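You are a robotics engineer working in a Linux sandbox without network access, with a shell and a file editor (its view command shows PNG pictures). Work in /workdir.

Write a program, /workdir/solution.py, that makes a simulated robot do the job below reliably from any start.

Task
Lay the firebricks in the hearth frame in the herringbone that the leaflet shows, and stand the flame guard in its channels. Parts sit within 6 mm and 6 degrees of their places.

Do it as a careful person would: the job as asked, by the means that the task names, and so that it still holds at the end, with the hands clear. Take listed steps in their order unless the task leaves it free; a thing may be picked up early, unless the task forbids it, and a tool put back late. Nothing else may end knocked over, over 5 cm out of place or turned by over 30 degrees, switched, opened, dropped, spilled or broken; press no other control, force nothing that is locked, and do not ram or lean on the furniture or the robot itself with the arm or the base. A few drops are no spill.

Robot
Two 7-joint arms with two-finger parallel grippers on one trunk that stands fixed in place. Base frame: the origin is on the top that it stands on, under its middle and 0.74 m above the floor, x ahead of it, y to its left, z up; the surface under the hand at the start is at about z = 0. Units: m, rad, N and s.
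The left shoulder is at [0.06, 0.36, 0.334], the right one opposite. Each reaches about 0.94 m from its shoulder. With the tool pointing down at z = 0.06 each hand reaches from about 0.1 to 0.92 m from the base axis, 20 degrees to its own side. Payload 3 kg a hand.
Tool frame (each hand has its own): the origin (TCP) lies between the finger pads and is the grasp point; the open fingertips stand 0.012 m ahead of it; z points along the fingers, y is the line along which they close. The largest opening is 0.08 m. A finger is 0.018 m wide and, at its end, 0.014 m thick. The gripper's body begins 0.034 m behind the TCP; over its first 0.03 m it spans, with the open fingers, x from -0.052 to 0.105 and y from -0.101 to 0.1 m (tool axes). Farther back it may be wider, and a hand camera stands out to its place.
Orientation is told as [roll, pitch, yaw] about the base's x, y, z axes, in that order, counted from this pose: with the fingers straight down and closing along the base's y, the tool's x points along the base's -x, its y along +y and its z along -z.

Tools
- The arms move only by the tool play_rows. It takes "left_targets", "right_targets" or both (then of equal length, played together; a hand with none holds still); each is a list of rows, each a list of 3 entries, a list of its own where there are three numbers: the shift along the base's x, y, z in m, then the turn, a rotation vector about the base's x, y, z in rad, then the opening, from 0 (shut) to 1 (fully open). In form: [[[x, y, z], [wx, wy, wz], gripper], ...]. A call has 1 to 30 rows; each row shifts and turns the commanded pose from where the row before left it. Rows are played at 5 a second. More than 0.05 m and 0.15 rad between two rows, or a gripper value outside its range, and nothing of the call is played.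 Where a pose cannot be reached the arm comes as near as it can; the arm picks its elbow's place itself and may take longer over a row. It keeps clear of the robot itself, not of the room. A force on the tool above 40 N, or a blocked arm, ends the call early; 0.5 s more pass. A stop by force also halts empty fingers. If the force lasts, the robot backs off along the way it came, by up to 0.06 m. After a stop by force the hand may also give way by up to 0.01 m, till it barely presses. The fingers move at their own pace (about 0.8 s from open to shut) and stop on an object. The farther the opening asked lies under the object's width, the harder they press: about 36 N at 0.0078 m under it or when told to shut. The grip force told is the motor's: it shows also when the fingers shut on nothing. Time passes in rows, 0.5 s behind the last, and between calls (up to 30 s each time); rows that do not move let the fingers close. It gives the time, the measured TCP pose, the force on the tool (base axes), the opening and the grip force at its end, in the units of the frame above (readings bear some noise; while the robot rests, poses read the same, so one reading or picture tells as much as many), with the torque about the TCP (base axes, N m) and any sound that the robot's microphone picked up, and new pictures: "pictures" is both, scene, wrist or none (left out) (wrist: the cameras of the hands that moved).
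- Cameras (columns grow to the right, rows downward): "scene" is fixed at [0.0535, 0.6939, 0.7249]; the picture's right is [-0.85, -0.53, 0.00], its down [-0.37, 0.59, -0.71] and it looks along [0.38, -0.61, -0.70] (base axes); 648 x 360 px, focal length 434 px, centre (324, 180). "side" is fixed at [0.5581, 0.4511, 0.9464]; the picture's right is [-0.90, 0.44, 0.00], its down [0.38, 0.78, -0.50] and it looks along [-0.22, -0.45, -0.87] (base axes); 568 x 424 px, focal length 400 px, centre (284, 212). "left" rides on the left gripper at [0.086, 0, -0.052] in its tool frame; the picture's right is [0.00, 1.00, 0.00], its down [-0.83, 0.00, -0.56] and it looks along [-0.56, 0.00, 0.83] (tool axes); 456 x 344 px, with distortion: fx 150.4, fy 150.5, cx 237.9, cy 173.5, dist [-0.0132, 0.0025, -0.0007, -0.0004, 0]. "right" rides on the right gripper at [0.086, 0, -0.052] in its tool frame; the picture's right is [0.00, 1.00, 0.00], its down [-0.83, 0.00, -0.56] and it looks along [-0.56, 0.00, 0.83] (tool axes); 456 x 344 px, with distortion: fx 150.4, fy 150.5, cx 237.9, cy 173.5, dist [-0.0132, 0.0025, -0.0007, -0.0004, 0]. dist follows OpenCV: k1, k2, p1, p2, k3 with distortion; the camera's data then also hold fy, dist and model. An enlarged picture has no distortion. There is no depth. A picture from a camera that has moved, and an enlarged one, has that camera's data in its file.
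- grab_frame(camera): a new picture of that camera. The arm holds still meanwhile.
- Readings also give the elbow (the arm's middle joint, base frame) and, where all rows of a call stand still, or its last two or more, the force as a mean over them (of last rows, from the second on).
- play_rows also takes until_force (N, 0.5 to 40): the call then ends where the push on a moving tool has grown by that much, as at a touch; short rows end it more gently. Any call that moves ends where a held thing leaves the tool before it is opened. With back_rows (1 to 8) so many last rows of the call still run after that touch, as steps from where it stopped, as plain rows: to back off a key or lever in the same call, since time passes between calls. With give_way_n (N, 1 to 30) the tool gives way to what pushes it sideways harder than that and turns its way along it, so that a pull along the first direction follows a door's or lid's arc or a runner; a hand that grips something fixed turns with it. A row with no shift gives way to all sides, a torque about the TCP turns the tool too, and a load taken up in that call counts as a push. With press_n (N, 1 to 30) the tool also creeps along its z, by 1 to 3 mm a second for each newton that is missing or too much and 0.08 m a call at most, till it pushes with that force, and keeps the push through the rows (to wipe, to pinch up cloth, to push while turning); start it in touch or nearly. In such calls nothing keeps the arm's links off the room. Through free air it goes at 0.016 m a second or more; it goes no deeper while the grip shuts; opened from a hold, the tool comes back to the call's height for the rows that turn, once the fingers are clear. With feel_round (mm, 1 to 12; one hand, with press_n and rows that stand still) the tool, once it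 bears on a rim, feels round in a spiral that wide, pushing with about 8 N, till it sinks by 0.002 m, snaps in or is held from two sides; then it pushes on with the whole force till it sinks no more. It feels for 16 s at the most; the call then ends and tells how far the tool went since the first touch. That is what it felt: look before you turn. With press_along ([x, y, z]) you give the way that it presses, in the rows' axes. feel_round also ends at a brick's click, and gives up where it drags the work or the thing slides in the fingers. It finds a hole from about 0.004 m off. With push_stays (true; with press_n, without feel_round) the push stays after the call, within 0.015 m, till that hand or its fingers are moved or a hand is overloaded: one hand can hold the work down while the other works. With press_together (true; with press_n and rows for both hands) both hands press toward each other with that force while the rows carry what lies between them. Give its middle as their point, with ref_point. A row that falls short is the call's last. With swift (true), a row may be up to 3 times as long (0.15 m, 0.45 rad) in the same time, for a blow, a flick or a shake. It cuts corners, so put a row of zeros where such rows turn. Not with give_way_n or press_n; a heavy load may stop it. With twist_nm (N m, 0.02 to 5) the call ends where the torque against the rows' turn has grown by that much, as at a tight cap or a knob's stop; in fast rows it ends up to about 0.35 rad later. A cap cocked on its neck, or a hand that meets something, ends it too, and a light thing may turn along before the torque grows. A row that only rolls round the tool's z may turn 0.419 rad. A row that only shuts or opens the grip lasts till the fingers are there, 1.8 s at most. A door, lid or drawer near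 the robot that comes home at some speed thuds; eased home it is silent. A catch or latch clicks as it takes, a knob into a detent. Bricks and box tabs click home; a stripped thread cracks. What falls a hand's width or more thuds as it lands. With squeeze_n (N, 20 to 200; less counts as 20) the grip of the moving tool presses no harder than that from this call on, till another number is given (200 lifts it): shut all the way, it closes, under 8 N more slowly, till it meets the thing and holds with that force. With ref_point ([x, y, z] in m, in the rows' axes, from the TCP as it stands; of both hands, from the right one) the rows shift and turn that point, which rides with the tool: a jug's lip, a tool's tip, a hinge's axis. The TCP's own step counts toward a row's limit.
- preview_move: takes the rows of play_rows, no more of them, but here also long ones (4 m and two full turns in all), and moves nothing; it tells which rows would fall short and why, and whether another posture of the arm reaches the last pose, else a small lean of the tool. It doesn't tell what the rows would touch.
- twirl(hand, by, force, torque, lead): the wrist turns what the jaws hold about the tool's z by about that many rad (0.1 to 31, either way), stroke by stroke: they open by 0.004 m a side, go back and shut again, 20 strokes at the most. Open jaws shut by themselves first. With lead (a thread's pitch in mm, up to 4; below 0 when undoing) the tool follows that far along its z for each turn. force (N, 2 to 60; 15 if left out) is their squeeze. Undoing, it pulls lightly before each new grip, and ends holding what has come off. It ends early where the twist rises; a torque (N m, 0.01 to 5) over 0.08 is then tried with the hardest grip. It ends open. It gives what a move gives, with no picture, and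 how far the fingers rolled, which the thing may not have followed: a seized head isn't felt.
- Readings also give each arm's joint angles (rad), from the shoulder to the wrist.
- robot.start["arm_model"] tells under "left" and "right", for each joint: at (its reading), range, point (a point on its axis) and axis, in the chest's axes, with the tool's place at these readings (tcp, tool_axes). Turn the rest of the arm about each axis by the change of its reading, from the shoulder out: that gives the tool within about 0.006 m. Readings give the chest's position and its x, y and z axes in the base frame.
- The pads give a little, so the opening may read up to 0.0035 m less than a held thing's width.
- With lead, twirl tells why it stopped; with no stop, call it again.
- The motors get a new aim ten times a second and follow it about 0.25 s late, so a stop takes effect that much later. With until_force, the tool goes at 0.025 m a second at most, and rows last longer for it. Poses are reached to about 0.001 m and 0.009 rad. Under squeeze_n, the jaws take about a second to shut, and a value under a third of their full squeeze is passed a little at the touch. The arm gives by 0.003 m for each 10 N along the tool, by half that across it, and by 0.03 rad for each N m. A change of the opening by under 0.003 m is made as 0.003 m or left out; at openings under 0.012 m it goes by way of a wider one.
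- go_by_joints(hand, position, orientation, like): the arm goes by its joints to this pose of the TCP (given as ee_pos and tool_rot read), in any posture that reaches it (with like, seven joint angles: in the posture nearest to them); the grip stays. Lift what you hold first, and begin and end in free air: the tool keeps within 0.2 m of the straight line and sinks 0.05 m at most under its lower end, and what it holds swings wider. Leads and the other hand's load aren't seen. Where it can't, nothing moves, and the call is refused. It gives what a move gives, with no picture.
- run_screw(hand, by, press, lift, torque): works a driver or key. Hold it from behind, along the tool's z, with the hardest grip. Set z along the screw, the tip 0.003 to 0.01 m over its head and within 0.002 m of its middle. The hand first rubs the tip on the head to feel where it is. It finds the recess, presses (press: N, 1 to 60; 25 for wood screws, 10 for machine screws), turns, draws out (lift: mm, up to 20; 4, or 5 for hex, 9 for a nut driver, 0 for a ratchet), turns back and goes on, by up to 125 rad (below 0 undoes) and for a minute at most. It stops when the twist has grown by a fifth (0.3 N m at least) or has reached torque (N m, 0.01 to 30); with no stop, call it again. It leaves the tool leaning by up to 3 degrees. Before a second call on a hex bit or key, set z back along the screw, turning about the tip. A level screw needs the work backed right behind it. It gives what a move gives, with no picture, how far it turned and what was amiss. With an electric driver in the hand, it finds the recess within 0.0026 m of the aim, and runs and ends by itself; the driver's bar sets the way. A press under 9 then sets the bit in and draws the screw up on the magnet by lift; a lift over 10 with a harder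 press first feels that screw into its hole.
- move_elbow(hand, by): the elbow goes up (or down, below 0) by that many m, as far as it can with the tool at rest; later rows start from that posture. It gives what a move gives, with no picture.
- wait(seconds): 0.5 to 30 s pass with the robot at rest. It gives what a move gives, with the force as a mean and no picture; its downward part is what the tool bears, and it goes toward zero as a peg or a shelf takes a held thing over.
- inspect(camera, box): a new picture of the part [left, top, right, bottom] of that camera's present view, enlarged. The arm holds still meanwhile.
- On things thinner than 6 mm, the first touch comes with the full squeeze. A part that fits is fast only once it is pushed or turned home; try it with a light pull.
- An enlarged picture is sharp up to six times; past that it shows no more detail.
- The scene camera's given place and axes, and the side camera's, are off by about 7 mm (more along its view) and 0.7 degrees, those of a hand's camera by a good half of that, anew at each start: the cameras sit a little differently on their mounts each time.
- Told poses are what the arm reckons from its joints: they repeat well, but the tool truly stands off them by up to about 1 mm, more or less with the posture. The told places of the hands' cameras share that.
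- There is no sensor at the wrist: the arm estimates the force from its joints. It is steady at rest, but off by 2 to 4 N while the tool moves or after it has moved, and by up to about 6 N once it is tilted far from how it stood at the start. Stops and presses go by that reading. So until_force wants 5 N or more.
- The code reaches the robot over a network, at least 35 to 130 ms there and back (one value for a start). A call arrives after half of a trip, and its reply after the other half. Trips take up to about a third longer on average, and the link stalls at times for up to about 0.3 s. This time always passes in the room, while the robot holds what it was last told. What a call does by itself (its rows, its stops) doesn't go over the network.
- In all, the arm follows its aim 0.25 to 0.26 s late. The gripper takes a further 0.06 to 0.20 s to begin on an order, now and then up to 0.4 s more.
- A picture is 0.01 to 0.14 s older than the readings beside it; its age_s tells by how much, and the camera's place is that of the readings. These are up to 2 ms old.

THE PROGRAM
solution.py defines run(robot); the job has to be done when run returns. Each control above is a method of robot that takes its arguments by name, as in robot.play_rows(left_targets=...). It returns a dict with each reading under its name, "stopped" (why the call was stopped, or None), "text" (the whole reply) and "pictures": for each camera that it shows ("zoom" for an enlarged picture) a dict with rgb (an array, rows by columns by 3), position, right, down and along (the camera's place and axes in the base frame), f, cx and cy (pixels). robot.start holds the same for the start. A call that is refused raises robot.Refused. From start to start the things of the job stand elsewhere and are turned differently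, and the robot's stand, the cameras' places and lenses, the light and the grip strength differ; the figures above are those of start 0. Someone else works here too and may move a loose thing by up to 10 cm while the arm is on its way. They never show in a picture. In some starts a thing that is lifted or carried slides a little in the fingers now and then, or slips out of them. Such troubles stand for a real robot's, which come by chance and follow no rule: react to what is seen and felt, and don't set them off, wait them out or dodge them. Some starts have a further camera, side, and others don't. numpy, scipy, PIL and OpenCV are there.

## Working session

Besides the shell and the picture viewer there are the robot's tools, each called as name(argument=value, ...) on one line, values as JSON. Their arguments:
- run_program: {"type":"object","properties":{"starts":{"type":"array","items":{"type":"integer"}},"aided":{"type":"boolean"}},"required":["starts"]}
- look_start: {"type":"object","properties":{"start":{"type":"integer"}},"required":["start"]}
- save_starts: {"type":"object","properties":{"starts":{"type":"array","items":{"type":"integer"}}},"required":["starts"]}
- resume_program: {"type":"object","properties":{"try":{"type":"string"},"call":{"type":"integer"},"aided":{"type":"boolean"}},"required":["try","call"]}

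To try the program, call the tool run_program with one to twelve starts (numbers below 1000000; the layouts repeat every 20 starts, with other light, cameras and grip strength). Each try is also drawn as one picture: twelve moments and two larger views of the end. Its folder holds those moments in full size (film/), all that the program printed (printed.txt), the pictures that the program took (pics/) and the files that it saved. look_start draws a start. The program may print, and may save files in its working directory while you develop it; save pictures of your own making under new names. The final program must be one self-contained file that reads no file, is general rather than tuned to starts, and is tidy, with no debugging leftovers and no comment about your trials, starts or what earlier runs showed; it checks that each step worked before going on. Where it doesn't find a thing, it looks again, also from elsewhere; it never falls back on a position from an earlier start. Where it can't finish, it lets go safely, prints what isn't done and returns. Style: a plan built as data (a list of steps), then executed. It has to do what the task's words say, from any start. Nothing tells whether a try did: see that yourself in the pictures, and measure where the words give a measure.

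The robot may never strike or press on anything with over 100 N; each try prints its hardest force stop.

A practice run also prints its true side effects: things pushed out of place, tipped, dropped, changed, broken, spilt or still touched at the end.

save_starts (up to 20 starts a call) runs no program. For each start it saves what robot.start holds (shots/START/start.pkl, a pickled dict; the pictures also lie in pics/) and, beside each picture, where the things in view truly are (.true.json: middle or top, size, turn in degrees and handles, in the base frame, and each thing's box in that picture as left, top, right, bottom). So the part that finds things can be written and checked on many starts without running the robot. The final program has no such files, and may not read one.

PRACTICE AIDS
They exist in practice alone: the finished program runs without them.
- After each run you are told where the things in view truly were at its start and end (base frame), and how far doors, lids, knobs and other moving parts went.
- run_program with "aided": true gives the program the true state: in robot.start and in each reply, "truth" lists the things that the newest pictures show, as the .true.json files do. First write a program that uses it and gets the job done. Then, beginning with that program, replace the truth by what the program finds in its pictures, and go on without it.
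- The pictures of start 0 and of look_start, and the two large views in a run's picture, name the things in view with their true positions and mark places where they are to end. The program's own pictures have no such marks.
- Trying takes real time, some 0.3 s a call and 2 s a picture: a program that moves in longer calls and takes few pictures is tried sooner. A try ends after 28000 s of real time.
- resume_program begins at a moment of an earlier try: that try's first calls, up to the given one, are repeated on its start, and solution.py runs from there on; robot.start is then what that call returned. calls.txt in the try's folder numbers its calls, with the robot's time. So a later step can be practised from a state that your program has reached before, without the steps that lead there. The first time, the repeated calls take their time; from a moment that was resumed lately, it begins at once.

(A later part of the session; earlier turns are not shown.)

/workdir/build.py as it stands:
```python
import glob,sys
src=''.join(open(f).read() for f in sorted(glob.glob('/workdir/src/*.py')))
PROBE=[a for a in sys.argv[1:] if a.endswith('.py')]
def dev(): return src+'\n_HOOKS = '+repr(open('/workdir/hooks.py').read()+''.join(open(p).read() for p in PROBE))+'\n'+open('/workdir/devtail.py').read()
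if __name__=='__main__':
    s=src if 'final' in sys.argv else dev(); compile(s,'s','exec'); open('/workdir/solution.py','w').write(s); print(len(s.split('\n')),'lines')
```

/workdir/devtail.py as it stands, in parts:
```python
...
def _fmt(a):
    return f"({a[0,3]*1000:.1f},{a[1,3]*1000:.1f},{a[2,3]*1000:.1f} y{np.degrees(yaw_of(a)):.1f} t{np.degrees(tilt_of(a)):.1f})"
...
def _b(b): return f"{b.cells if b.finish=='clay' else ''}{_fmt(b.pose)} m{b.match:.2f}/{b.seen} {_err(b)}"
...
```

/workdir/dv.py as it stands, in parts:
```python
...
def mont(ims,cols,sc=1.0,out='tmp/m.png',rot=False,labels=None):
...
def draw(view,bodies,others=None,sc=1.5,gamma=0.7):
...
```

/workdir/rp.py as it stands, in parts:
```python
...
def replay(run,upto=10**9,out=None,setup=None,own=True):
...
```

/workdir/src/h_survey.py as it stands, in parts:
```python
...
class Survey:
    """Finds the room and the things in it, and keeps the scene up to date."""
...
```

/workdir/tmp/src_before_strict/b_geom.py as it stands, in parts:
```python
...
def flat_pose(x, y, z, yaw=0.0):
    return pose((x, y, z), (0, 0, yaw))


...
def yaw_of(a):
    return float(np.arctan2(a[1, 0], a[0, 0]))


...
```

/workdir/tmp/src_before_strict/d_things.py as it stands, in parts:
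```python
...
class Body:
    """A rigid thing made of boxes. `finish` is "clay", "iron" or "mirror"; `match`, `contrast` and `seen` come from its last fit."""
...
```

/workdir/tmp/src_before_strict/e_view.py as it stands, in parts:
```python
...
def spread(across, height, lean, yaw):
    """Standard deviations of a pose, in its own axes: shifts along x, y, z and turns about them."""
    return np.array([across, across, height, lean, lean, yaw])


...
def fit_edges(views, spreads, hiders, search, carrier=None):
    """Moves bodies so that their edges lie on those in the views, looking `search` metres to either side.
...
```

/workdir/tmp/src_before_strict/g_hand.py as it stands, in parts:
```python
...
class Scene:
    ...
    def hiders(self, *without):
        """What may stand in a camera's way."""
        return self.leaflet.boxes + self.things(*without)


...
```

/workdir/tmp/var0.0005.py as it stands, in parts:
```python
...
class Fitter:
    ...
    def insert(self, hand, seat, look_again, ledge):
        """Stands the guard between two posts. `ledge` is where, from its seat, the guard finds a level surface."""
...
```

View /workdir/tmp/m.png

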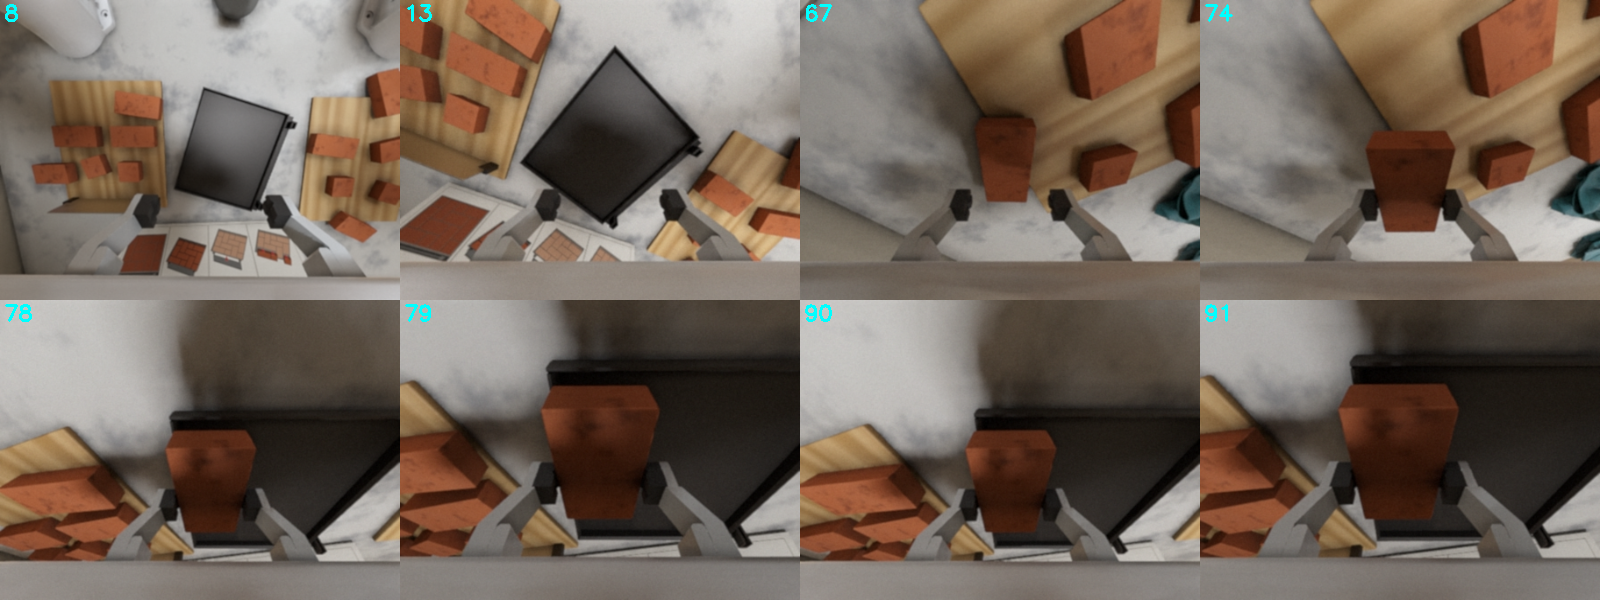

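run_program(starts=[139], aided=true)

```text
start 139: the program ran to its end; ended at 782 s after 659 calls; force stops 0; side effects: none; picture: runs/055_start139/film.png
truly, at the start (base frame, m): hearth frame middle [0.353, 0.001, 0.015], turned -17.0 degrees; long firebrick middle [0.312, -0.363, 0.019], turned -90.0 degrees; square firebrick middle [0.385, -0.328, 0.019], turned 17.0 degrees; long firebrick middle [0.311, -0.231, 0.019], turned -90.0 degrees; square firebrick middle [0.396, -0.246, 0.019], turned -90.0 degrees; long firebrick middle [0.403, -0.434, 0.018], turned -86.0 degrees; long firebrick middle [0.241, -0.215, 0.019], turned 82.0 degrees; long firebrick middle [0.33, 0.233, 0.019], turned 83.0 degrees; long firebrick middle [0.543, 0.317, 0.018], turned -117.0 degrees; long firebrick middle [0.334, 0.385, 0.019], turned 105.0 degrees; square firebrick middle [0.43, 0.265, 0.019], turned -90.0 degrees; square firebrick middle [0.445, 0.383, 0.019], turned -106.0 degrees; long firebrick middle [0.211, 0.338, 0.019], turned 13.0 degrees; flame guard middle [0.477, -0.296, 0.038], turned -90.0 degrees; firebrick hearth leaflet middle [0.641, -0.052, 0.133], turned -87.0 degrees; parts board middle [0.342, -0.297, 0.017], turned -90.0 degrees
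truly, at the end (base frame, m): hearth frame middle [0.353, 0.001, 0.015], turned -17.0 degrees; long firebrick middle [0.384, -0.071, 0.015], turned -106.0 degrees; square firebrick middle [0.277, 0.092, 0.015], turned 73.0 degrees; long firebrick middle [0.447, -0.038, 0.015], turned -107.0 degrees; square firebrick middle [0.426, -0.11, 0.015], turned -107.0 degrees; long firebrick middle [0.384, 0.008, 0.015], turned -17.0 degrees; long firebrick middle [0.321, -0.025, 0.015], turned 163.0 degrees; long firebrick middle [0.257, 0.02, 0.015], turned 73.0 degrees; long firebrick middle [0.256, -0.058, 0.015], turned 163.0 degrees; long firebrick middle [0.319, 0.054, 0.015], turned 73.0 degrees; square firebrick middle [0.373, 0.065, 0.015], turned -106.0 degrees; square firebrick middle [0.33, -0.08, 0.015], turned 164.0 degrees; long firebrick middle [0.445, 0.043, 0.015], turned 163.0 degrees; flame guard middle [0.383, 0.102, 0.034], turned -17.0 degrees; parts board middle [0.375, 0.315, 0.004], turned -90.0 degrees
lay brick 1: the frame is not where it was
lay brick 1: the frame is not where it was
lay brick 1: the frame is not where it was
The hearth is finished.
```

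```bash
cd /workdir && head -90 runs/055_start139/out.txt | cut -c1-220; grep -h "follow_hearth" runs/04*/out.txt runs/05[0-2]*/out.txt | grep -o " m[0-9.]*/[0-9]*" | awk -F'[m/]' '{print int($2*10)/10}' | sort | uniq -c
```

```text
[1] swing True left -> [-0.1 -0.7  0.1  2.4  0.   1.4 -0. ] off 0.008 1s
[5] read_leaflet (551.5,-54.0,0.0 y2.8 t0.0) m0.00/0 err[198.5 -55.  -15. ] 19.8/0.0 3s
[9] find_frame (353.6,-2.8,0.8 y-16.8 t0.1) m1.00/249 err[3.2 4.8 0.8] 0.2/0.1 4s
[10] swing True right -> [-0.1 -0.7  0.1  2.4  0.   1.4 -0. ] off 0.005 2s
[22] calibrate left [-1.2  0.7 -2.1] [-0.4 -1.1  3.7] (351.1,-7.6,0.1 y-16.8 t0.0) m0.99/976 err[0.7 0.  0.1] 0.2/0.0 leaflet (551.5,-54.0,0.0 y2.8 t0.0) 0.00 10s
[24] swing True left -> [-0.1 -0.7  0.1  2.4  0.   1.4 -0. ] off 0.002 2s
[36] calibrate right [-1.7 -1.7  1.4] [ 4.7 -7.2  5.7] (349.5,-7.1,-0.1 y-17.2 t0.0) m0.95/1027 err[-0.8  0.5 -0.1] -0.2/0.0 leaflet (545.8,-57.0,0.2 y2.2 t0.0) 0.86 12s
[56] swing True right -> [-0.1 -0.7  0.1  2.4  0.   1.4 -0. ] off 0.009 1s
[64] find_guard (475.8,-296.4,38.0 y90.0 t0.6) m0.92/292 err[-1.2 -0.4 -0. ] 0.0/0.6 waits True truth [([0.477, -0.296, 0.038], -90.0, 0, [0.008, 0.068])] 7s
[64] follow_hearth (349.7,-7.1,-0.3 y-17.2 t0.0) m0.99/640 err[-0.6  0.5 -0.3] -0.2/0.0 0s
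[64] find_parts laid 0 loose 12 wall -0.600 guard (475.8,-296.4,38.0 y90.0 t0.6) m0.92/292 err[-1.2 -0.4 -0. ] 0.0/0.6
      (311.2,-230.3,20.0 y89.9 t0.3) 2 m0.94
      (240.8,-213.8,18.8 y81.2 t0.2) 2 m0.91
      (310.5,-362.3,19.7 y89.9 t0.8) 2 m0.99
      (401.2,-433.7,18.5 y93.3 t7.5) 2 m1.00
      (396.4,-246.3,19.4 y-0.7 t2.0) 1 m0.90
      (384.4,-327.7,18.6 y17.0 t2.8) 1 m1.00
      (330.0,232.5,19.9 y82.6 t2.3) 2 m1.00
      (334.4,384.5,19.6 y104.3 t1.5) 2 m0.96
      (212.0,337.5,20.4 y13.0 t8.2) 2 m0.99
      (445.8,382.2,19.2 y73.5 t1.4) 1 m1.00
      (430.4,264.1,19.7 y0.5 t3.7) 1 m1.00
      (543.5,315.4,17.9 y63.1 t7.9) 2 m0.90 28s
[64] lay ==== the long brick at column 1, row 1
[64] choose left cost 0.27 room 7.1 brick (543.5,315.4,17.9 y63.1 t7.9) tool (0.0,0.0,15.0 y180.0 t0.0) aside 0 0s
[73] take True opening 0.0485 q[-0.   0.4  0.1  2.3 -0.1  0.6  1.2] 11s
[75] check_hold tool-in-brick (-0.3,1.2,14.6 y-179.9 t0.4) 2(544.1,315.6,53.3 y62.8 t9.3) m1.00/307 err[ 0.1 -0.4  0.3] -0.2/0.3 0s
[79] check_hold tool-in-brick (-0.8,0.0,14.1 y179.9 t0.2) 2(257.0,-54.8,42.0 y-17.0 t0.4) m0.99/257 err[-0.   0.2  1. ] 0.0/0.4 0s
[79] follow_hearth TROUBLE the frame is not where it was
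[79] bring TROUBLE the frame is not where it was
[79] lay TROUBLE the frame is not where it was
[83] STOP play_rows stopped in row 25 (left hand): the force on the tool changed by as much as was asked; the commanded pose now lies on the row's line, as far along as the tool got
[83] touch True short [0.7 0.3 4.5] F[0.9, 0.4, -0.2] 2(430.2,491.2,12.0 y0.1 t0.1) m0.99/257 err[0.2 0.2 1. ] 0.1/0.1 3s
[85] put_aside (429.1,491.3,65.6 y180.0 t0.3) 9s
[90] swing True left -> [-0.1 -0.7  0.1  2.4  0.   1.4 -0. ] off 0.006 2s
[94] find_frame (350.9,-7.2,-1.7 y-17.2 t0.0) m1.00/251 err[ 0.6  0.4 -1.7] -0.2/0.0 6s
[111] swing True right -> [-0.1 -0.7  0.1  2.4  0.   1.4 -0. ] off 0.003 1s
[119] find_guard (476.5,-296.6,38.0 y89.9 t0.2) m0.89/244 err[-0.5 -0.6  0. ] -0.1/0.2 waits True truth [([0.477, -0.296, 0.038], -90.0, 0, [0.008, 0.068])] 8s
[119] follow_hearth (349.7,-7.1,-0.3 y-17.2 t0.1) m1.00/640 err[-0.7  0.6 -0.3] -0.2/0.1 0s
[119] find_parts laid 0 loose 12 wall -0.600 guard (476.5,-296.6,38.0 y89.9 t0.2) m0.89/244 err[-0.5 -0.6  0. ] -0.1/0.2
      (311.7,-230.6,19.5 y89.9 t0.9) 2 m0.93
      (241.1,-213.7,18.4 y81.1 t0.8) 2 m0.92
      (311.0,-362.2,19.4 y89.8 t1.1) 2 m0.99
      (401.6,-433.9,18.2 y93.1 t7.2) 2 m1.00
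      (396.7,-246.6,19.5 y0.1 t2.0) 1 m0.92
      (384.8,-328.1,18.6 y17.3 t3.0) 1 m0.98
      (330.1,232.9,20.7 y82.5 t0.7) 2 m1.00
      (212.1,338.1,20.0 y13.2 t7.8) 2 m0.98
      (334.3,384.7,20.6 y104.2 t1.1) 2 m0.98
      (430.8,489.8,12.0 y-0.2 t0.5) 2 m1.00
      (445.4,382.1,19.7 y73.4 t3.5) 1 m1.00
      (430.0,264.4,20.6 y-0.0 t3.0) 1 m1.00 29s
[119] lay ==== the long brick at column 1, row 1
[119] choose left cost 0.02 room 6.7 brick (430.8,489.8,12.0 y-0.2 t0.5) tool (0.0,0.0,15.0 y180.0 t0.0) aside 0 0s
[128] take True opening 0.0485 q[-0.3  0.2 -0.1  2.7  0.1  0.2 -0.4] 11s
[130] check_hold tool-in-brick (-0.3,0.6,15.7 y179.9 t0.3) 2(430.5,491.1,45.5 y-0.0 t0.7) m0.97/341 err[ 0.5  0.1 -0.5] -0.0/0.7 0s
[134] check_hold tool-in-brick (0.1,0.4,14.4 y179.8 t0.6) 2(254.8,-55.7,43.3 y-17.1 t0.5) m1.00/257 err[-0.2  0.3  0.3] -0.1/-0.5 0s
[134] follow_hearth TROUBLE the frame is not where it was
[134] bring TROUBLE the frame is not where it was
[134] lay TROUBLE the frame is not where it was
[138] STOP play_rows stopped in row 24 (left hand): the force on the tool changed by as much as was asked; the commanded pose now lies on the row's line, as far along as the tool got
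[138] touch True short [0.2 0.4 4.9] F[0.4, 0.0, -2.0] 2(430.1,491.3,12.1 y-0.3 t0.3) m1.00/257 err[ 0.1 -0.7  1.1] -0.3/0.3 4s
[140] put_aside (429.9,491.8,66.7 y179.5 t0.8) 11s
[145] swing True left -> [-0.1 -0.7  0.1  2.4  0.   1.4 -0. ] off 0.005 3s
[149] find_frame (350.7,-7.0,-1.4 y-17.2 t0.0) m1.00/252 err[ 0.4  0.6 -1.4] -0.2/0.0 7s
[166] swing True right -> [-0.1 -0.7  0.1  2.4  0.   1.4 -0. ] off 0.005 2s
[174] find_guard (476.2,-296.6,37.9 y89.9 t0.1) m0.90/260 err[-0.8 -0.6 -0.1] -0.1/0.1 waits True truth [([0.477, -0.296, 0.038], -90.0, 0, [0.008, 0.068])] 8s
[174] follow_hearth (349.6,-7.0,-0.4 y-17.2 t0.0) m1.00/644 err[-0.7  0.6 -0.4] -0.2/0.0 0s
[174] find_parts laid 0 loose 12 wall -0.600 guard (476.2,-296.6,37.9 y89.9 t0.1) m0.90/260 err[-0.8 -0.6 -0.1] -0.1/0.1
      (311.6,-230.2,19.5 y89.8 t0.5) 2 m0.92
      (241.0,-213.9,18.4 y81.2 t0.5) 2 m0.94
      (310.9,-362.3,19.7 y89.8 t1.5) 2 m1.00
      (401.5,-434.0,18.2 y93.0 t7.1) 2 m0.99
      (396.3,-247.0,19.8 y-0.4 t1.8) 1 m0.91
      (384.9,-328.3,18.3 y17.2 t3.0) 1 m0.99
      (330.1,232.2,19.9 y82.6 t2.0) 2 m1.00
      (334.6,384.2,19.2 y104.5 t2.6) 2 m0.97
      (211.4,337.3,18.6 y13.3 t8.1) 2 m0.98
      (431.3,490.6,11.2 y-0.5 t0.5) 2 m1.00
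      (445.7,381.9,19.2 y72.7 t3.0) 1 m1.00
      (430.0,263.8,19.7 y0.4 t2.3) 1 m1.00 34s
[174] lay ==== the long brick at column 1, row 1
[174] choose left cost 0.02 room 6.1 brick (431.3,490.6,11.2 y-0.5 t0.5) tool (0.0,0.0,15.0 y180.0 t0.0) aside 0 0s
[183] take True opening 0.0485 q[-0.3  0.2 -0.1  2.7  0.1  0.2 -0.5] 18s
[185] check_hold tool-in-brick (-0.1,0.5,14.9 y179.8 t0.6) 2(430.3,491.2,45.9 y-0.4 t0.7) m0.96/342 err[ 0.3 -0.8 -0.1] -0.4/0.7 0s
[189] check_hold tool-in-brick (-0.1,0.3,13.9 y179.9 t0.9) 2(254.6,-56.1,43.3 y-17.3 t0.4) m0.99/268 err[ 0.6 -0.1  0.3] -0.3/-0.6 0s
[189] follow_hearth TROUBLE the frame is not where it was
[189] bring TROUBLE the frame is not where it was
[189] lay TROUBLE the frame is not where it was
[193] STOP play_rows stopped in row 24 (left hand): the force on the tool changed by as much as was asked; the commanded pose now lies on the row's line, as far along as the tool got
     15 0
      1 0.2
      2 0.3
      6 0.4
     14 0.5
     45 0.6
     68 0.7
    133 0.8
    453 0.9
    279 1
```

```bash
cd /workdir && cat dv.py | head -60; grep -c "follow_hearth TROUBLE" runs/0[3-5]*/out.txt | grep -v ":0"; grep -H "follow_hearth" runs/04*/out.txt runs/05[0-25]*/out.txt | grep -E " m0\.[0-6]" | cut -c1-170 | head -90
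```

```text
import pickle,glob,cv2,numpy as np,time,sys
np.set_printoptions(precision=2,suppress=True,linewidth=200)
def load(run): return pickle.load(open(f'{run}/log.pkl','rb'))
def pics(log,tag): return [p for t,r in log if t==tag for p in r.get('pictures',{}).values()]
def source(g,upto='z'):
    for f in sorted(glob.glob('src/*.py')):
        if f[4]<=upto: exec(compile(open(f).read(),f,'exec'),g)
    globals()['G']=g
def mont(ims,cols,sc=1.0,out='tmp/m.png',rot=False,labels=None):
    o=[]
    for k,i in enumerate(ims):
        if i.ndim==2: i=np.dstack([i]*3)
        i=np.clip(i,0,255).astype(np.uint8)[...,::-1]
        if rot: i=i[::-1,::-1]
        i=cv2.resize(np.ascontiguousarray(i),None,fx=sc,fy=sc,interpolation=cv2.INTER_CUBIC if sc>1 else cv2.INTER_AREA)
        if labels: cv2.putText(i,str(labels[k]),(3,12),0,0.45,(0,255,255),1)
        o.append(i)
    H=max(i.shape[0] for i in o);W=max(i.shape[1] for i in o)
    M=np.zeros(((len(o)+cols-1)//cols*H,cols*W,3),np.uint8)
    for k,i in enumerate(o): M[k//cols*H:k//cols*H+i.shape[0],k%cols*W:k%cols*W+i.shape[1]]=i
    cv2.imwrite(out,M)
def draw(view,bodies,others=None,sc=1.5,gamma=0.7):
    im=cv2.resize((255*(view.rgb/255)**gamma).astype(np.uint8),None,fx=sc,fy=sc,interpolation=cv2.INTER_CUBIC)
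    for b in bodies:
        oth=G['boxes_of'](o for o in bodies if o is not b)+(others if others is not None else G['Boxes']())
        P,n,*o=G['edge_samples'](view,b,oth)
        if not len(P): continue
        U=view.project(P)[0]; m,s=G['find_edges'](view,U,n,*o,b.finish,2.5)
        for u,ok in zip(U,(np.abs(m)<1.8)&(s>0.15)):
            cv2.circle(im,tuple(np.round(((u+0.5)*sc-0.5)*8).astype(int).tolist()),7,(0,255,0) if ok else (0,80,255),-1,cv2.LINE_AA,3)
    return im
def undist(p):
    if 'dist' not in p: return p
    K=np.array([[p['f'],0,p['cx']-.5],[0,p['fy'],p['cy']-.5],[0,0,1]]); K2=K.copy(); K2[1,1]=p['f']
    return dict(p,rgb=cv2.undistort(p['rgb'],K,p['dist'],None,K2))
def mkview(p,mount,opening=0.08):
    v=G['View'](undist(p),mount,G['Correction'](),G['Boxes']())
    v.hand=(G['finger_boxes'](opening).grown(0.0015)+G['PALM']).at(v.told@G['inverse'](G['CAMERA'])); return v
TRUTH=pickle.load(open('/workdir/truth20.pkl','rb'))
def true_frame(t): return G['flat_pose'](t['centre'][0],t['centre'][1],0,np.radians(t['yaw']))@G['pose']((0,-0.009,0))

import os
if os.path.exists('/workdir/tmp/m.png'): os.remove('/workdir/tmp/m.png')
runs/055_start139/out.txt:3
runs/040_start62/out.txt:[92] follow_hearth (341.4,-100.7,0.3 y6.4 t0.1) m0.69/212 err[0.4 0.2 0.3] 0.4/0.1 0s
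runs/040_start62/out.txt:[1092] follow_hearth (339.7,-100.6,-0.6 y5.3 t0.0) m0.59/281 err[-1.2 -0.6 -0.5] -0.7/0.0 0s
runs/040_start62/out.txt:[1198] follow_hearth (339.4,-100.6,-0.5 y5.3 t0.0) m0.46/280 err[-1.4 -0.6 -0.5] -0.7/0.0 1s
runs/040_start62/out.txt:[1477] follow_hearth (339.6,-100.8,-0.7 y5.3 t0.0) m0.67/105 err[-1.3 -0.8 -0.7] -0.7/0.0 1s
runs/040_start62/out.txt:[1502] follow_hearth (339.7,-100.7,-0.4 y5.3 t0.0) m0.60/121 err[-1.1 -0.7 -0.5] -0.7/0.0 1s
runs/040_start63/out.txt:[537] follow_hearth (355.2,-72.2,0.6 y176.0 t0.2) m0.00/0 err[-0.4 -1.2  0.7] -0.0/0.2 0s
runs/040_start64/out.txt:[265] follow_hearth (368.8,-41.3,-0.1 y-86.5 t0.1) m0.68/190 err[-0.2  1.2 -0.1] 0.5/0.1 0s
runs/040_start64/out.txt:[699] follow_hearth (368.7,-42.5,0.0 y-86.5 t0.0) m0.65/161 err[-0.3  0.1  0. ] 0.5/0.0 0s
runs/040_start64/out.txt:[712] follow_hearth (368.6,-42.3,-0.1 y-86.5 t0.0) m0.69/167 err[-0.5  0.3 -0.1] 0.5/0.0 0s
runs/040_start65/out.txt:[890] follow_hearth (337.9,-61.1,0.0 y6.8 t0.1) m0.00/0 err[-2.2 -0.2  0. ] -0.2/0.1 0s
runs/040_start65/out.txt:[922] follow_hearth (338.9,-59.9,-0.3 y6.8 t0.1) m0.66/50 err[-1.1  1.1 -0.3] -0.2/0.1 1s
runs/040_start65/out.txt:[962] follow_hearth (338.8,-59.9,-0.2 y6.8 t0.1) m0.66/50 err[-1.2  1.  -0.2] -0.2/0.1 1s
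runs/040_start67/out.txt:[93] follow_hearth (344.4,-50.5,0.1 y8.1 t0.1) m0.68/211 err[ 1.2 -0.6  0.1] 0.1/0.1 0s
runs/040_start67/out.txt:[849] follow_hearth (341.9,-52.6,0.3 y8.0 t0.1) m0.00/0 err[-1.3 -2.6  0.3] 0.0/0.1 0s
runs/041_start65/out.txt:[86] follow_hearth (338.1,-61.0,-0.2 y6.8 t0.0) m0.00/0 err[-2.  -0.  -0.2] -0.2/0.0 1s
runs/043_start68/out.txt:[367] follow_hearth (360.1,-58.4,-0.6 y97.4 t0.1) m0.68/114 err[ 1.1  0.5 -0.6] -0.6/0.1 0s
runs/043_start68/out.txt:[380] follow_hearth (360.2,-58.8,-0.4 y97.4 t0.0) m0.60/96 err[ 1.3  0.1 -0.4] -0.6/0.0 0s
runs/043_start68/out.txt:[895] follow_hearth (356.8,-58.1,0.0 y97.8 t0.1) m0.62/111 err[-2.1  0.6  0. ] -0.2/0.1 0s
runs/043_start69/out.txt:[170] follow_hearth (345.2,55.3,-0.0 y-16.8 t0.2) m0.64/102 err[-1.2 -0.  -0. ] 0.2/0.2 0s
runs/043_start70/out.txt:[706] follow_hearth (326.3,-25.2,0.3 y-175.7 t0.1) m0.69/157 err[-0.1 -0.2  0.3] 0.3/0.1 0s
runs/043_start70/out.txt:[854] follow_hearth (326.5,-24.8,-0.3 y-175.9 t0.1) m0.00/0 err[ 0.1  0.2 -0.3] 0.1/0.1 0s
runs/043_start72/out.txt:[678] follow_hearth (342.9,-73.6,0.1 y-89.7 t0.0) m0.62/147 err[0.8 0.4 0.2] 0.3/0.0 0s
runs/043_start72/out.txt:[681] follow_hearth (342.7,-73.9,0.1 y-89.7 t0.0) m0.47/110 err[0.7 0.1 0.1] 0.3/0.0 0s
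runs/043_start72/out.txt:[694] follow_hearth (342.6,-73.9,0.0 y-89.7 t0.1) m0.53/150 err[0.6 0.2 0. ] 0.3/0.1 0s
runs/043_start72/out.txt:[797] follow_hearth (340.3,-75.2,0.5 y-89.2 t0.2) m0.00/0 err[-1.6 -1.1  0.5] 0.8/0.2 0s
runs/043_start73/out.txt:[264] follow_hearth (327.7,-25.6,-0.1 y178.1 t0.1) m0.69/176 err[-0.6 -0.5 -0.1] 0.1/0.1 0s
runs/043_start73/out.txt:[565] follow_hearth (327.8,-24.8,-0.1 y177.7 t0.1) m0.00/14 err[-0.5  0.2 -0.1] -0.3/0.1 0s
runs/045_start69/out.txt:[68] follow_hearth (347.5,55.7,1.2 y-17.3 t0.1) m0.58/150 err[1.2 0.3 1.2] -0.3/0.1 0s
runs/045_start69/out.txt:[81] follow_hearth (346.6,55.0,0.7 y-16.9 t0.1) m0.62/233 err[ 0.2 -0.3  0.7] 0.1/0.1 0s
runs/048_start88/out.txt:[232] follow_hearth (357.7,-60.5,0.7 y97.4 t0.2) m0.68/129 err[-1.2 -1.7  0.7] -0.6/0.2 0s
runs/048_start88/out.txt:[245] follow_hearth (358.1,-60.5,0.8 y97.5 t0.2) m0.64/118 err[-0.9 -1.7  0.8] -0.5/0.2 0s
runs/048_start88/out.txt:[260] follow_hearth (359.9,-59.7,1.3 y97.6 t0.2) m0.56/139 err[ 1.  -0.9  1.3] -0.4/0.2 0s
runs/048_start88/out.txt:[520] follow_hearth (358.0,-60.1,1.1 y97.6 t0.1) m0.67/171 err[-1.  -1.3  1.1] -0.4/0.1 0s
runs/049_start102/out.txt:[139] follow_hearth (340.8,-100.8,0.2 y5.2 t0.1) m0.56/241 err[-0.1  0.2  0.2] -0.8/0.1 0s
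runs/049_start102/out.txt:[152] follow_hearth (340.9,-100.6,0.1 y5.2 t0.1) m0.58/205 err[0.1 0.3 0.1] -0.8/0.1 0s
runs/049_start102/out.txt:[167] follow_hearth (340.7,-100.0,0.0 y5.0 t0.1) m0.57/149 err[-0.1  0.9  0. ] -1.0/0.1 0s
runs/049_start102/out.txt:[180] follow_hearth (341.3,-100.3,-0.1 y5.2 t0.0) m0.59/196 err[ 0.5  0.7 -0.1] -0.8/0.0 0s
runs/049_start102/out.txt:[195] follow_hearth (340.5,-100.5,-0.1 y5.2 t0.1) m0.67/94 err[-0.3  0.5 -0.1] -0.8/0.1 0s
runs/049_start102/out.txt:[259] follow_hearth (341.3,-99.7,0.4 y5.7 t0.1) m0.62/32 err[0.4 1.3 0.3] -0.3/0.1 0s
runs/049_start102/out.txt:[272] follow_hearth (341.4,-100.1,0.3 y5.7 t0.0) m0.40/80 err[0.5 0.9 0.3] -0.3/0.0 0s
runs/049_start102/out.txt:[647] follow_hearth (340.5,-101.6,-0.4 y5.3 t0.1) m0.66/101 err[-0.3 -0.6 -0.4] -0.7/0.1 0s
runs/049_start102/out.txt:[677] follow_hearth (339.5,-101.5,-0.3 y5.3 t0.1) m0.00/0 err[-1.3 -0.6 -0.3] -0.7/0.1 0s
runs/049_start108/out.txt:[243] follow_hearth (359.0,-58.4,0.0 y97.3 t0.1) m0.60/95 err[0.1 0.5 0.1] -0.7/0.1 0s
runs/049_start108/out.txt:[258] follow_hearth (359.0,-58.3,-0.3 y97.4 t0.1) m0.42/91 err[ 0.1  0.5 -0.3] -0.6/0.1 0s
runs/049_start108/out.txt:[271] follow_hearth (359.3,-58.3,-0.5 y97.3 t0.1) m0.67/181 err[ 0.4  0.5 -0.5] -0.7/0.1 0s
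runs/049_start108/out.txt:[611] follow_hearth (359.9,-58.3,-1.1 y97.4 t0.1) m0.00/0 err[ 1.   0.5 -1.1] -0.6/0.1 0s
runs/049_start95/out.txt:[209] follow_hearth (284.7,-52.8,0.6 y-92.4 t0.2) m0.64/165 err[2.7 0.9 0.6] -0.4/0.2 0s
runs/049_start95/out.txt:[420] follow_hearth (280.6,-53.6,-0.7 y-91.6 t0.1) m0.61/122 err[-1.4  0.1 -0.6] 0.4/0.1 0s
runs/049_start95/out.txt:[463] follow_hearth (280.7,-53.1,-0.5 y-91.5 t0.1) m0.00/0 err[-1.3  0.7 -0.5] 0.5/0.1 0s
runs/049_start96/out.txt:[304] follow_hearth (360.6,-28.4,0.7 y169.3 t0.1) m0.68/34 err[-0.   1.8  0.7] -0.7/0.1 0s
runs/049_start96/out.txt:[560] follow_hearth (358.5,-30.7,0.8 y170.1 t0.1) m0.61/23 err[-2.  -0.6  0.8] 0.1/0.1 0s
runs/049_start96/out.txt:[563] follow_hearth (358.4,-30.9,0.6 y170.1 t0.1) m0.65/37 err[-2.1 -0.8  0.6] 0.1/0.1 0s
runs/049_start96/out.txt:[576] follow_hearth (358.5,-30.8,0.7 y170.1 t0.0) m0.68/99 err[-2.  -0.6  0.7] 0.1/0.0 0s
runs/049_start96/out.txt:[610] follow_hearth (361.2,-28.7,-0.3 y169.3 t0.2) m0.00/0 err[ 0.5  1.5 -0.2] -0.7/0.2 0s
runs/049_start97/out.txt:[125] follow_hearth (392.8,-48.1,-0.3 y87.7 t0.1) m0.57/151 err[ 1.8  1.3 -0.3] 1.7/0.1 0s
runs/049_start97/out.txt:[202] follow_hearth (392.3,-49.0,-0.7 y87.5 t0.0) m0.68/148 err[ 1.3  0.4 -0.7] 1.5/0.0 0s
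runs/049_start97/out.txt:[250] follow_hearth (392.6,-48.4,-0.1 y87.0 t0.2) m0.67/88 err[ 1.6  1.1 -0.2] 1.0/0.2 0s
runs/049_start99/out.txt:[456] follow_hearth (350.9,-6.5,-0.3 y-16.8 t0.1) m0.64/106 err[ 0.5  1.1 -0.3] 0.2/0.1 0s
runs/050_start102/out.txt:[156] follow_hearth (340.6,-100.0,0.3 y5.7 t0.1) m0.63/172 err[-0.3  0.9  0.3] -0.3/0.1 0s
runs/050_start102/out.txt:[258] follow_hearth (340.9,-100.9,-0.4 y5.4 t0.1) m0.59/37 err[ 0.1  0.1 -0.4] -0.6/0.1 1s
runs/051_start95/out.txt:[78] follow_hearth (280.8,-53.1,-0.5 y-91.5 t0.1) m0.00/0 err[-1.2  0.7 -0.5] 0.5/0.1 1s
runs/052_start109/out.txt:[210] follow_hearth (345.6,56.4,-0.2 y-16.8 t0.0) m0.68/80 err[-0.8  1.  -0.2] 0.2/0.0 0s
runs/052_start109/out.txt:[370] follow_hearth (345.8,57.2,-0.2 y-16.4 t0.1) m0.63/94 err[-0.7  1.9 -0.2] 0.6/0.1 0s
runs/052_start109/out.txt:[673] follow_hearth (347.0,56.9,-0.2 y-16.4 t0.0) m0.54/120 err[ 0.5  1.5 -0.2] 0.6/0.0 0s
runs/052_start109/out.txt:[737] follow_hearth (346.3,57.0,-0.7 y-16.4 t0.1) m0.45/75 err[-0.1  1.6 -0.7] 0.6/0.1 1s
runs/052_start109/out.txt:[782] follow_hearth (344.3,54.8,-0.5 y-16.7 t0.2) m0.00/0 err[-2.1 -0.6 -0.5] 0.3/0.2 1s
runs/052_start109/out.txt:[816] follow_hearth (346.2,56.8,-0.6 y-16.4 t0.1) m0.21/42 err[-0.2  1.5 -0.6] 0.6/0.1 1s
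runs/052_start110/out.txt:[306] follow_hearth (326.5,-24.7,-0.1 y-175.6 t0.1) m0.66/142 err[ 0.2  0.3 -0.1] 0.4/0.1 0s
runs/052_start110/out.txt:[309] follow_hearth (326.5,-24.6,0.1 y-175.6 t0.1) m0.64/148 err[0.2 0.4 0.1] 0.4/0.1 0s
runs/052_start110/out.txt:[754] follow_hearth (326.1,-23.9,-0.1 y-175.8 t0.1) m0.00/0 err[-0.2  1.2 -0.1] 0.2/0.1 1s
runs/052_start111/out.txt:[617] follow_hearth (333.3,-41.4,0.3 y-85.1 t0.2) m0.60/139 err[-0.8  0.4  0.3] -0.1/0.2 1s
runs/052_start111/out.txt:[620] follow_hearth (333.5,-41.8,0.1 y-85.2 t0.1) m0.61/135 err[-0.6 -0.1  0.2] -0.2/0.1 2s
runs/052_start111/out.txt:[633] follow_hearth (333.4,-41.5,0.1 y-85.1 t0.2) m0.62/143 err[-0.6  0.2  0.1] -0.1/0.2 1s
runs/052_start111/out.txt:[744] follow_hearth (333.2,-42.3,0.3 y-85.1 t0.1) m0.40/182 err[-0.9 -0.5  0.4] -0.1/0.1 0s
runs/052_start111/out.txt:[747] follow_hearth (333.1,-42.1,0.3 y-85.0 t0.1) m0.32/142 err[-1.  -0.3  0.4] -0.0/0.1 0s
runs/052_start111/out.txt:[760] follow_hearth (333.1,-42.2,0.1 y-85.1 t0.3) m0.54/211 err[-1.  -0.4  0.1] -0.1/0.3 1s
runs/052_start112/out.txt:[574] follow_hearth (340.9,-75.0,0.3 y-90.0 t0.1) m0.50/199 err[-1.1 -1.   0.3] -0.0/0.1 1s
runs/052_start112/out.txt:[577] follow_hearth (341.0,-74.9,0.5 y-90.0 t0.1) m0.36/153 err[-1.1 -0.9  0.5] 0.0/0.1 1s
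runs/052_start112/out.txt:[590] follow_hearth (341.1,-75.0,-0.1 y-90.0 t0.2) m0.65/223 err[-1.  -1.  -0.1] 0.0/0.2 0s
runs/052_start113/out.txt:[429] follow_hearth (328.9,-24.2,0.2 y177.3 t0.1) m0.67/183 err[0.5 0.8 0.2] -0.7/0.1 0s
runs/052_start113/out.txt:[767] follow_hearth (328.9,-23.8,0.0 y177.4 t0.1) m0.65/95 err[0.5 1.2 0. ] -0.6/0.1 1s
runs/052_start114/out.txt:[340] follow_hearth (372.4,-39.0,-0.8 y177.3 t0.1) m0.59/97 err[-0.   0.  -0.8] -0.7/0.1 0s
runs/052_start114/out.txt:[1126] follow_hearth (373.3,-38.9,-1.6 y177.2 t0.3) m0.00/0 err[ 0.8  0.2 -1.5] -0.8/0.3 1s
runs/055_start139/out.txt:[244] follow_hearth (349.5,-7.0,0.1 y-16.9 t0.0) m0.54/153 err[-0.9  0.6  0.1] 0.1/0.0 0s
runs/055_start139/out.txt:[257] follow_hearth (351.9,-7.8,0.2 y-16.8 t0.0) m0.54/194 err[ 1.5 -0.2  0.2] 0.2/0.0 0s
runs/055_start139/out.txt:[332] follow_hearth (353.1,-7.8,0.5 y-17.3 t0.2) m0.55/134 err[ 2.8 -0.2  0.4] -0.3/0.2 0s
runs/055_start139/out.txt:[345] follow_hearth (352.9,-7.7,0.5 y-17.4 t0.0) m0.50/159 err[ 2.6 -0.1  0.5] -0.4/0.0 0s
runs/055_start139/out.txt:[378] follow_hearth (351.4,-8.0,0.3 y-16.8 t0.2) m0.65/80 err[ 1.  -0.4  0.3] 0.2/0.2 0s
runs/055_start139/out.txt:[606] follow_hearth (348.5,-8.4,0.1 y-17.1 t0.1) m0.66/115 err[-1.9 -0.8  0.1] -0.1/0.1 0s
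runs/055_start139/out.txt:[626] follow_hearth (348.5,-7.4,-0.1 y-17.1 t0.1) m0.00/0 err[-1.9  0.2 -0.1] -0.1/0.1 0s
```

```bash
cd /workdir && cat > tmp/t101.py <<'E'
import sys; sys.path.insert(0,'/workdir')
import rp,dv,numpy as np,io,contextlib
run,upto=sys.argv[1],int(sys.argv[2]); got=[]
def setup(m):
    f=m.Survey.follow_hearth
    def g(s,views):
        got.append((views,s.scene.frame.pose.copy(),s.scene.hiders(s.scene.frame,*s.scene.laid.values())))
        return f(s,views)
    m.Survey.follow_hearth=g
with contextlib.redirect_stdout(io.StringIO()): m,J=rp.replay('runs/'+run,upto,setup=setup)
views,pose,hid=got[-1]
import pickle
fr=m.Body(m.FRAME,m.flat_pose(*pose[:2,3],0,m.yaw_of(pose)),'iron')
ims=[dv.draw(v,[fr],hid,1.6,0.5) for v in views]
m.fit_edges(views,{fr:m.spread(0.002,0.001,0.003,0.012)},hid,0.004,fr)
print(m._fmt(pose),m._b(fr))
ims+=[dv.draw(v,[fr],hid,1.6,0.5) for v in views]
dv.mont(ims,2)
for v in views: print(v.bright)
E
python tmp/t101.py 055_start139 79
```

```text
(349.7,-7.1,-0.3 y-17.2 t0.0) (349.5,-6.9,0.2 y-16.9 t0.0) m0.46/155 err[-0.9  0.7  0.2] 0.1/0.0
158.74088
134.27748
```

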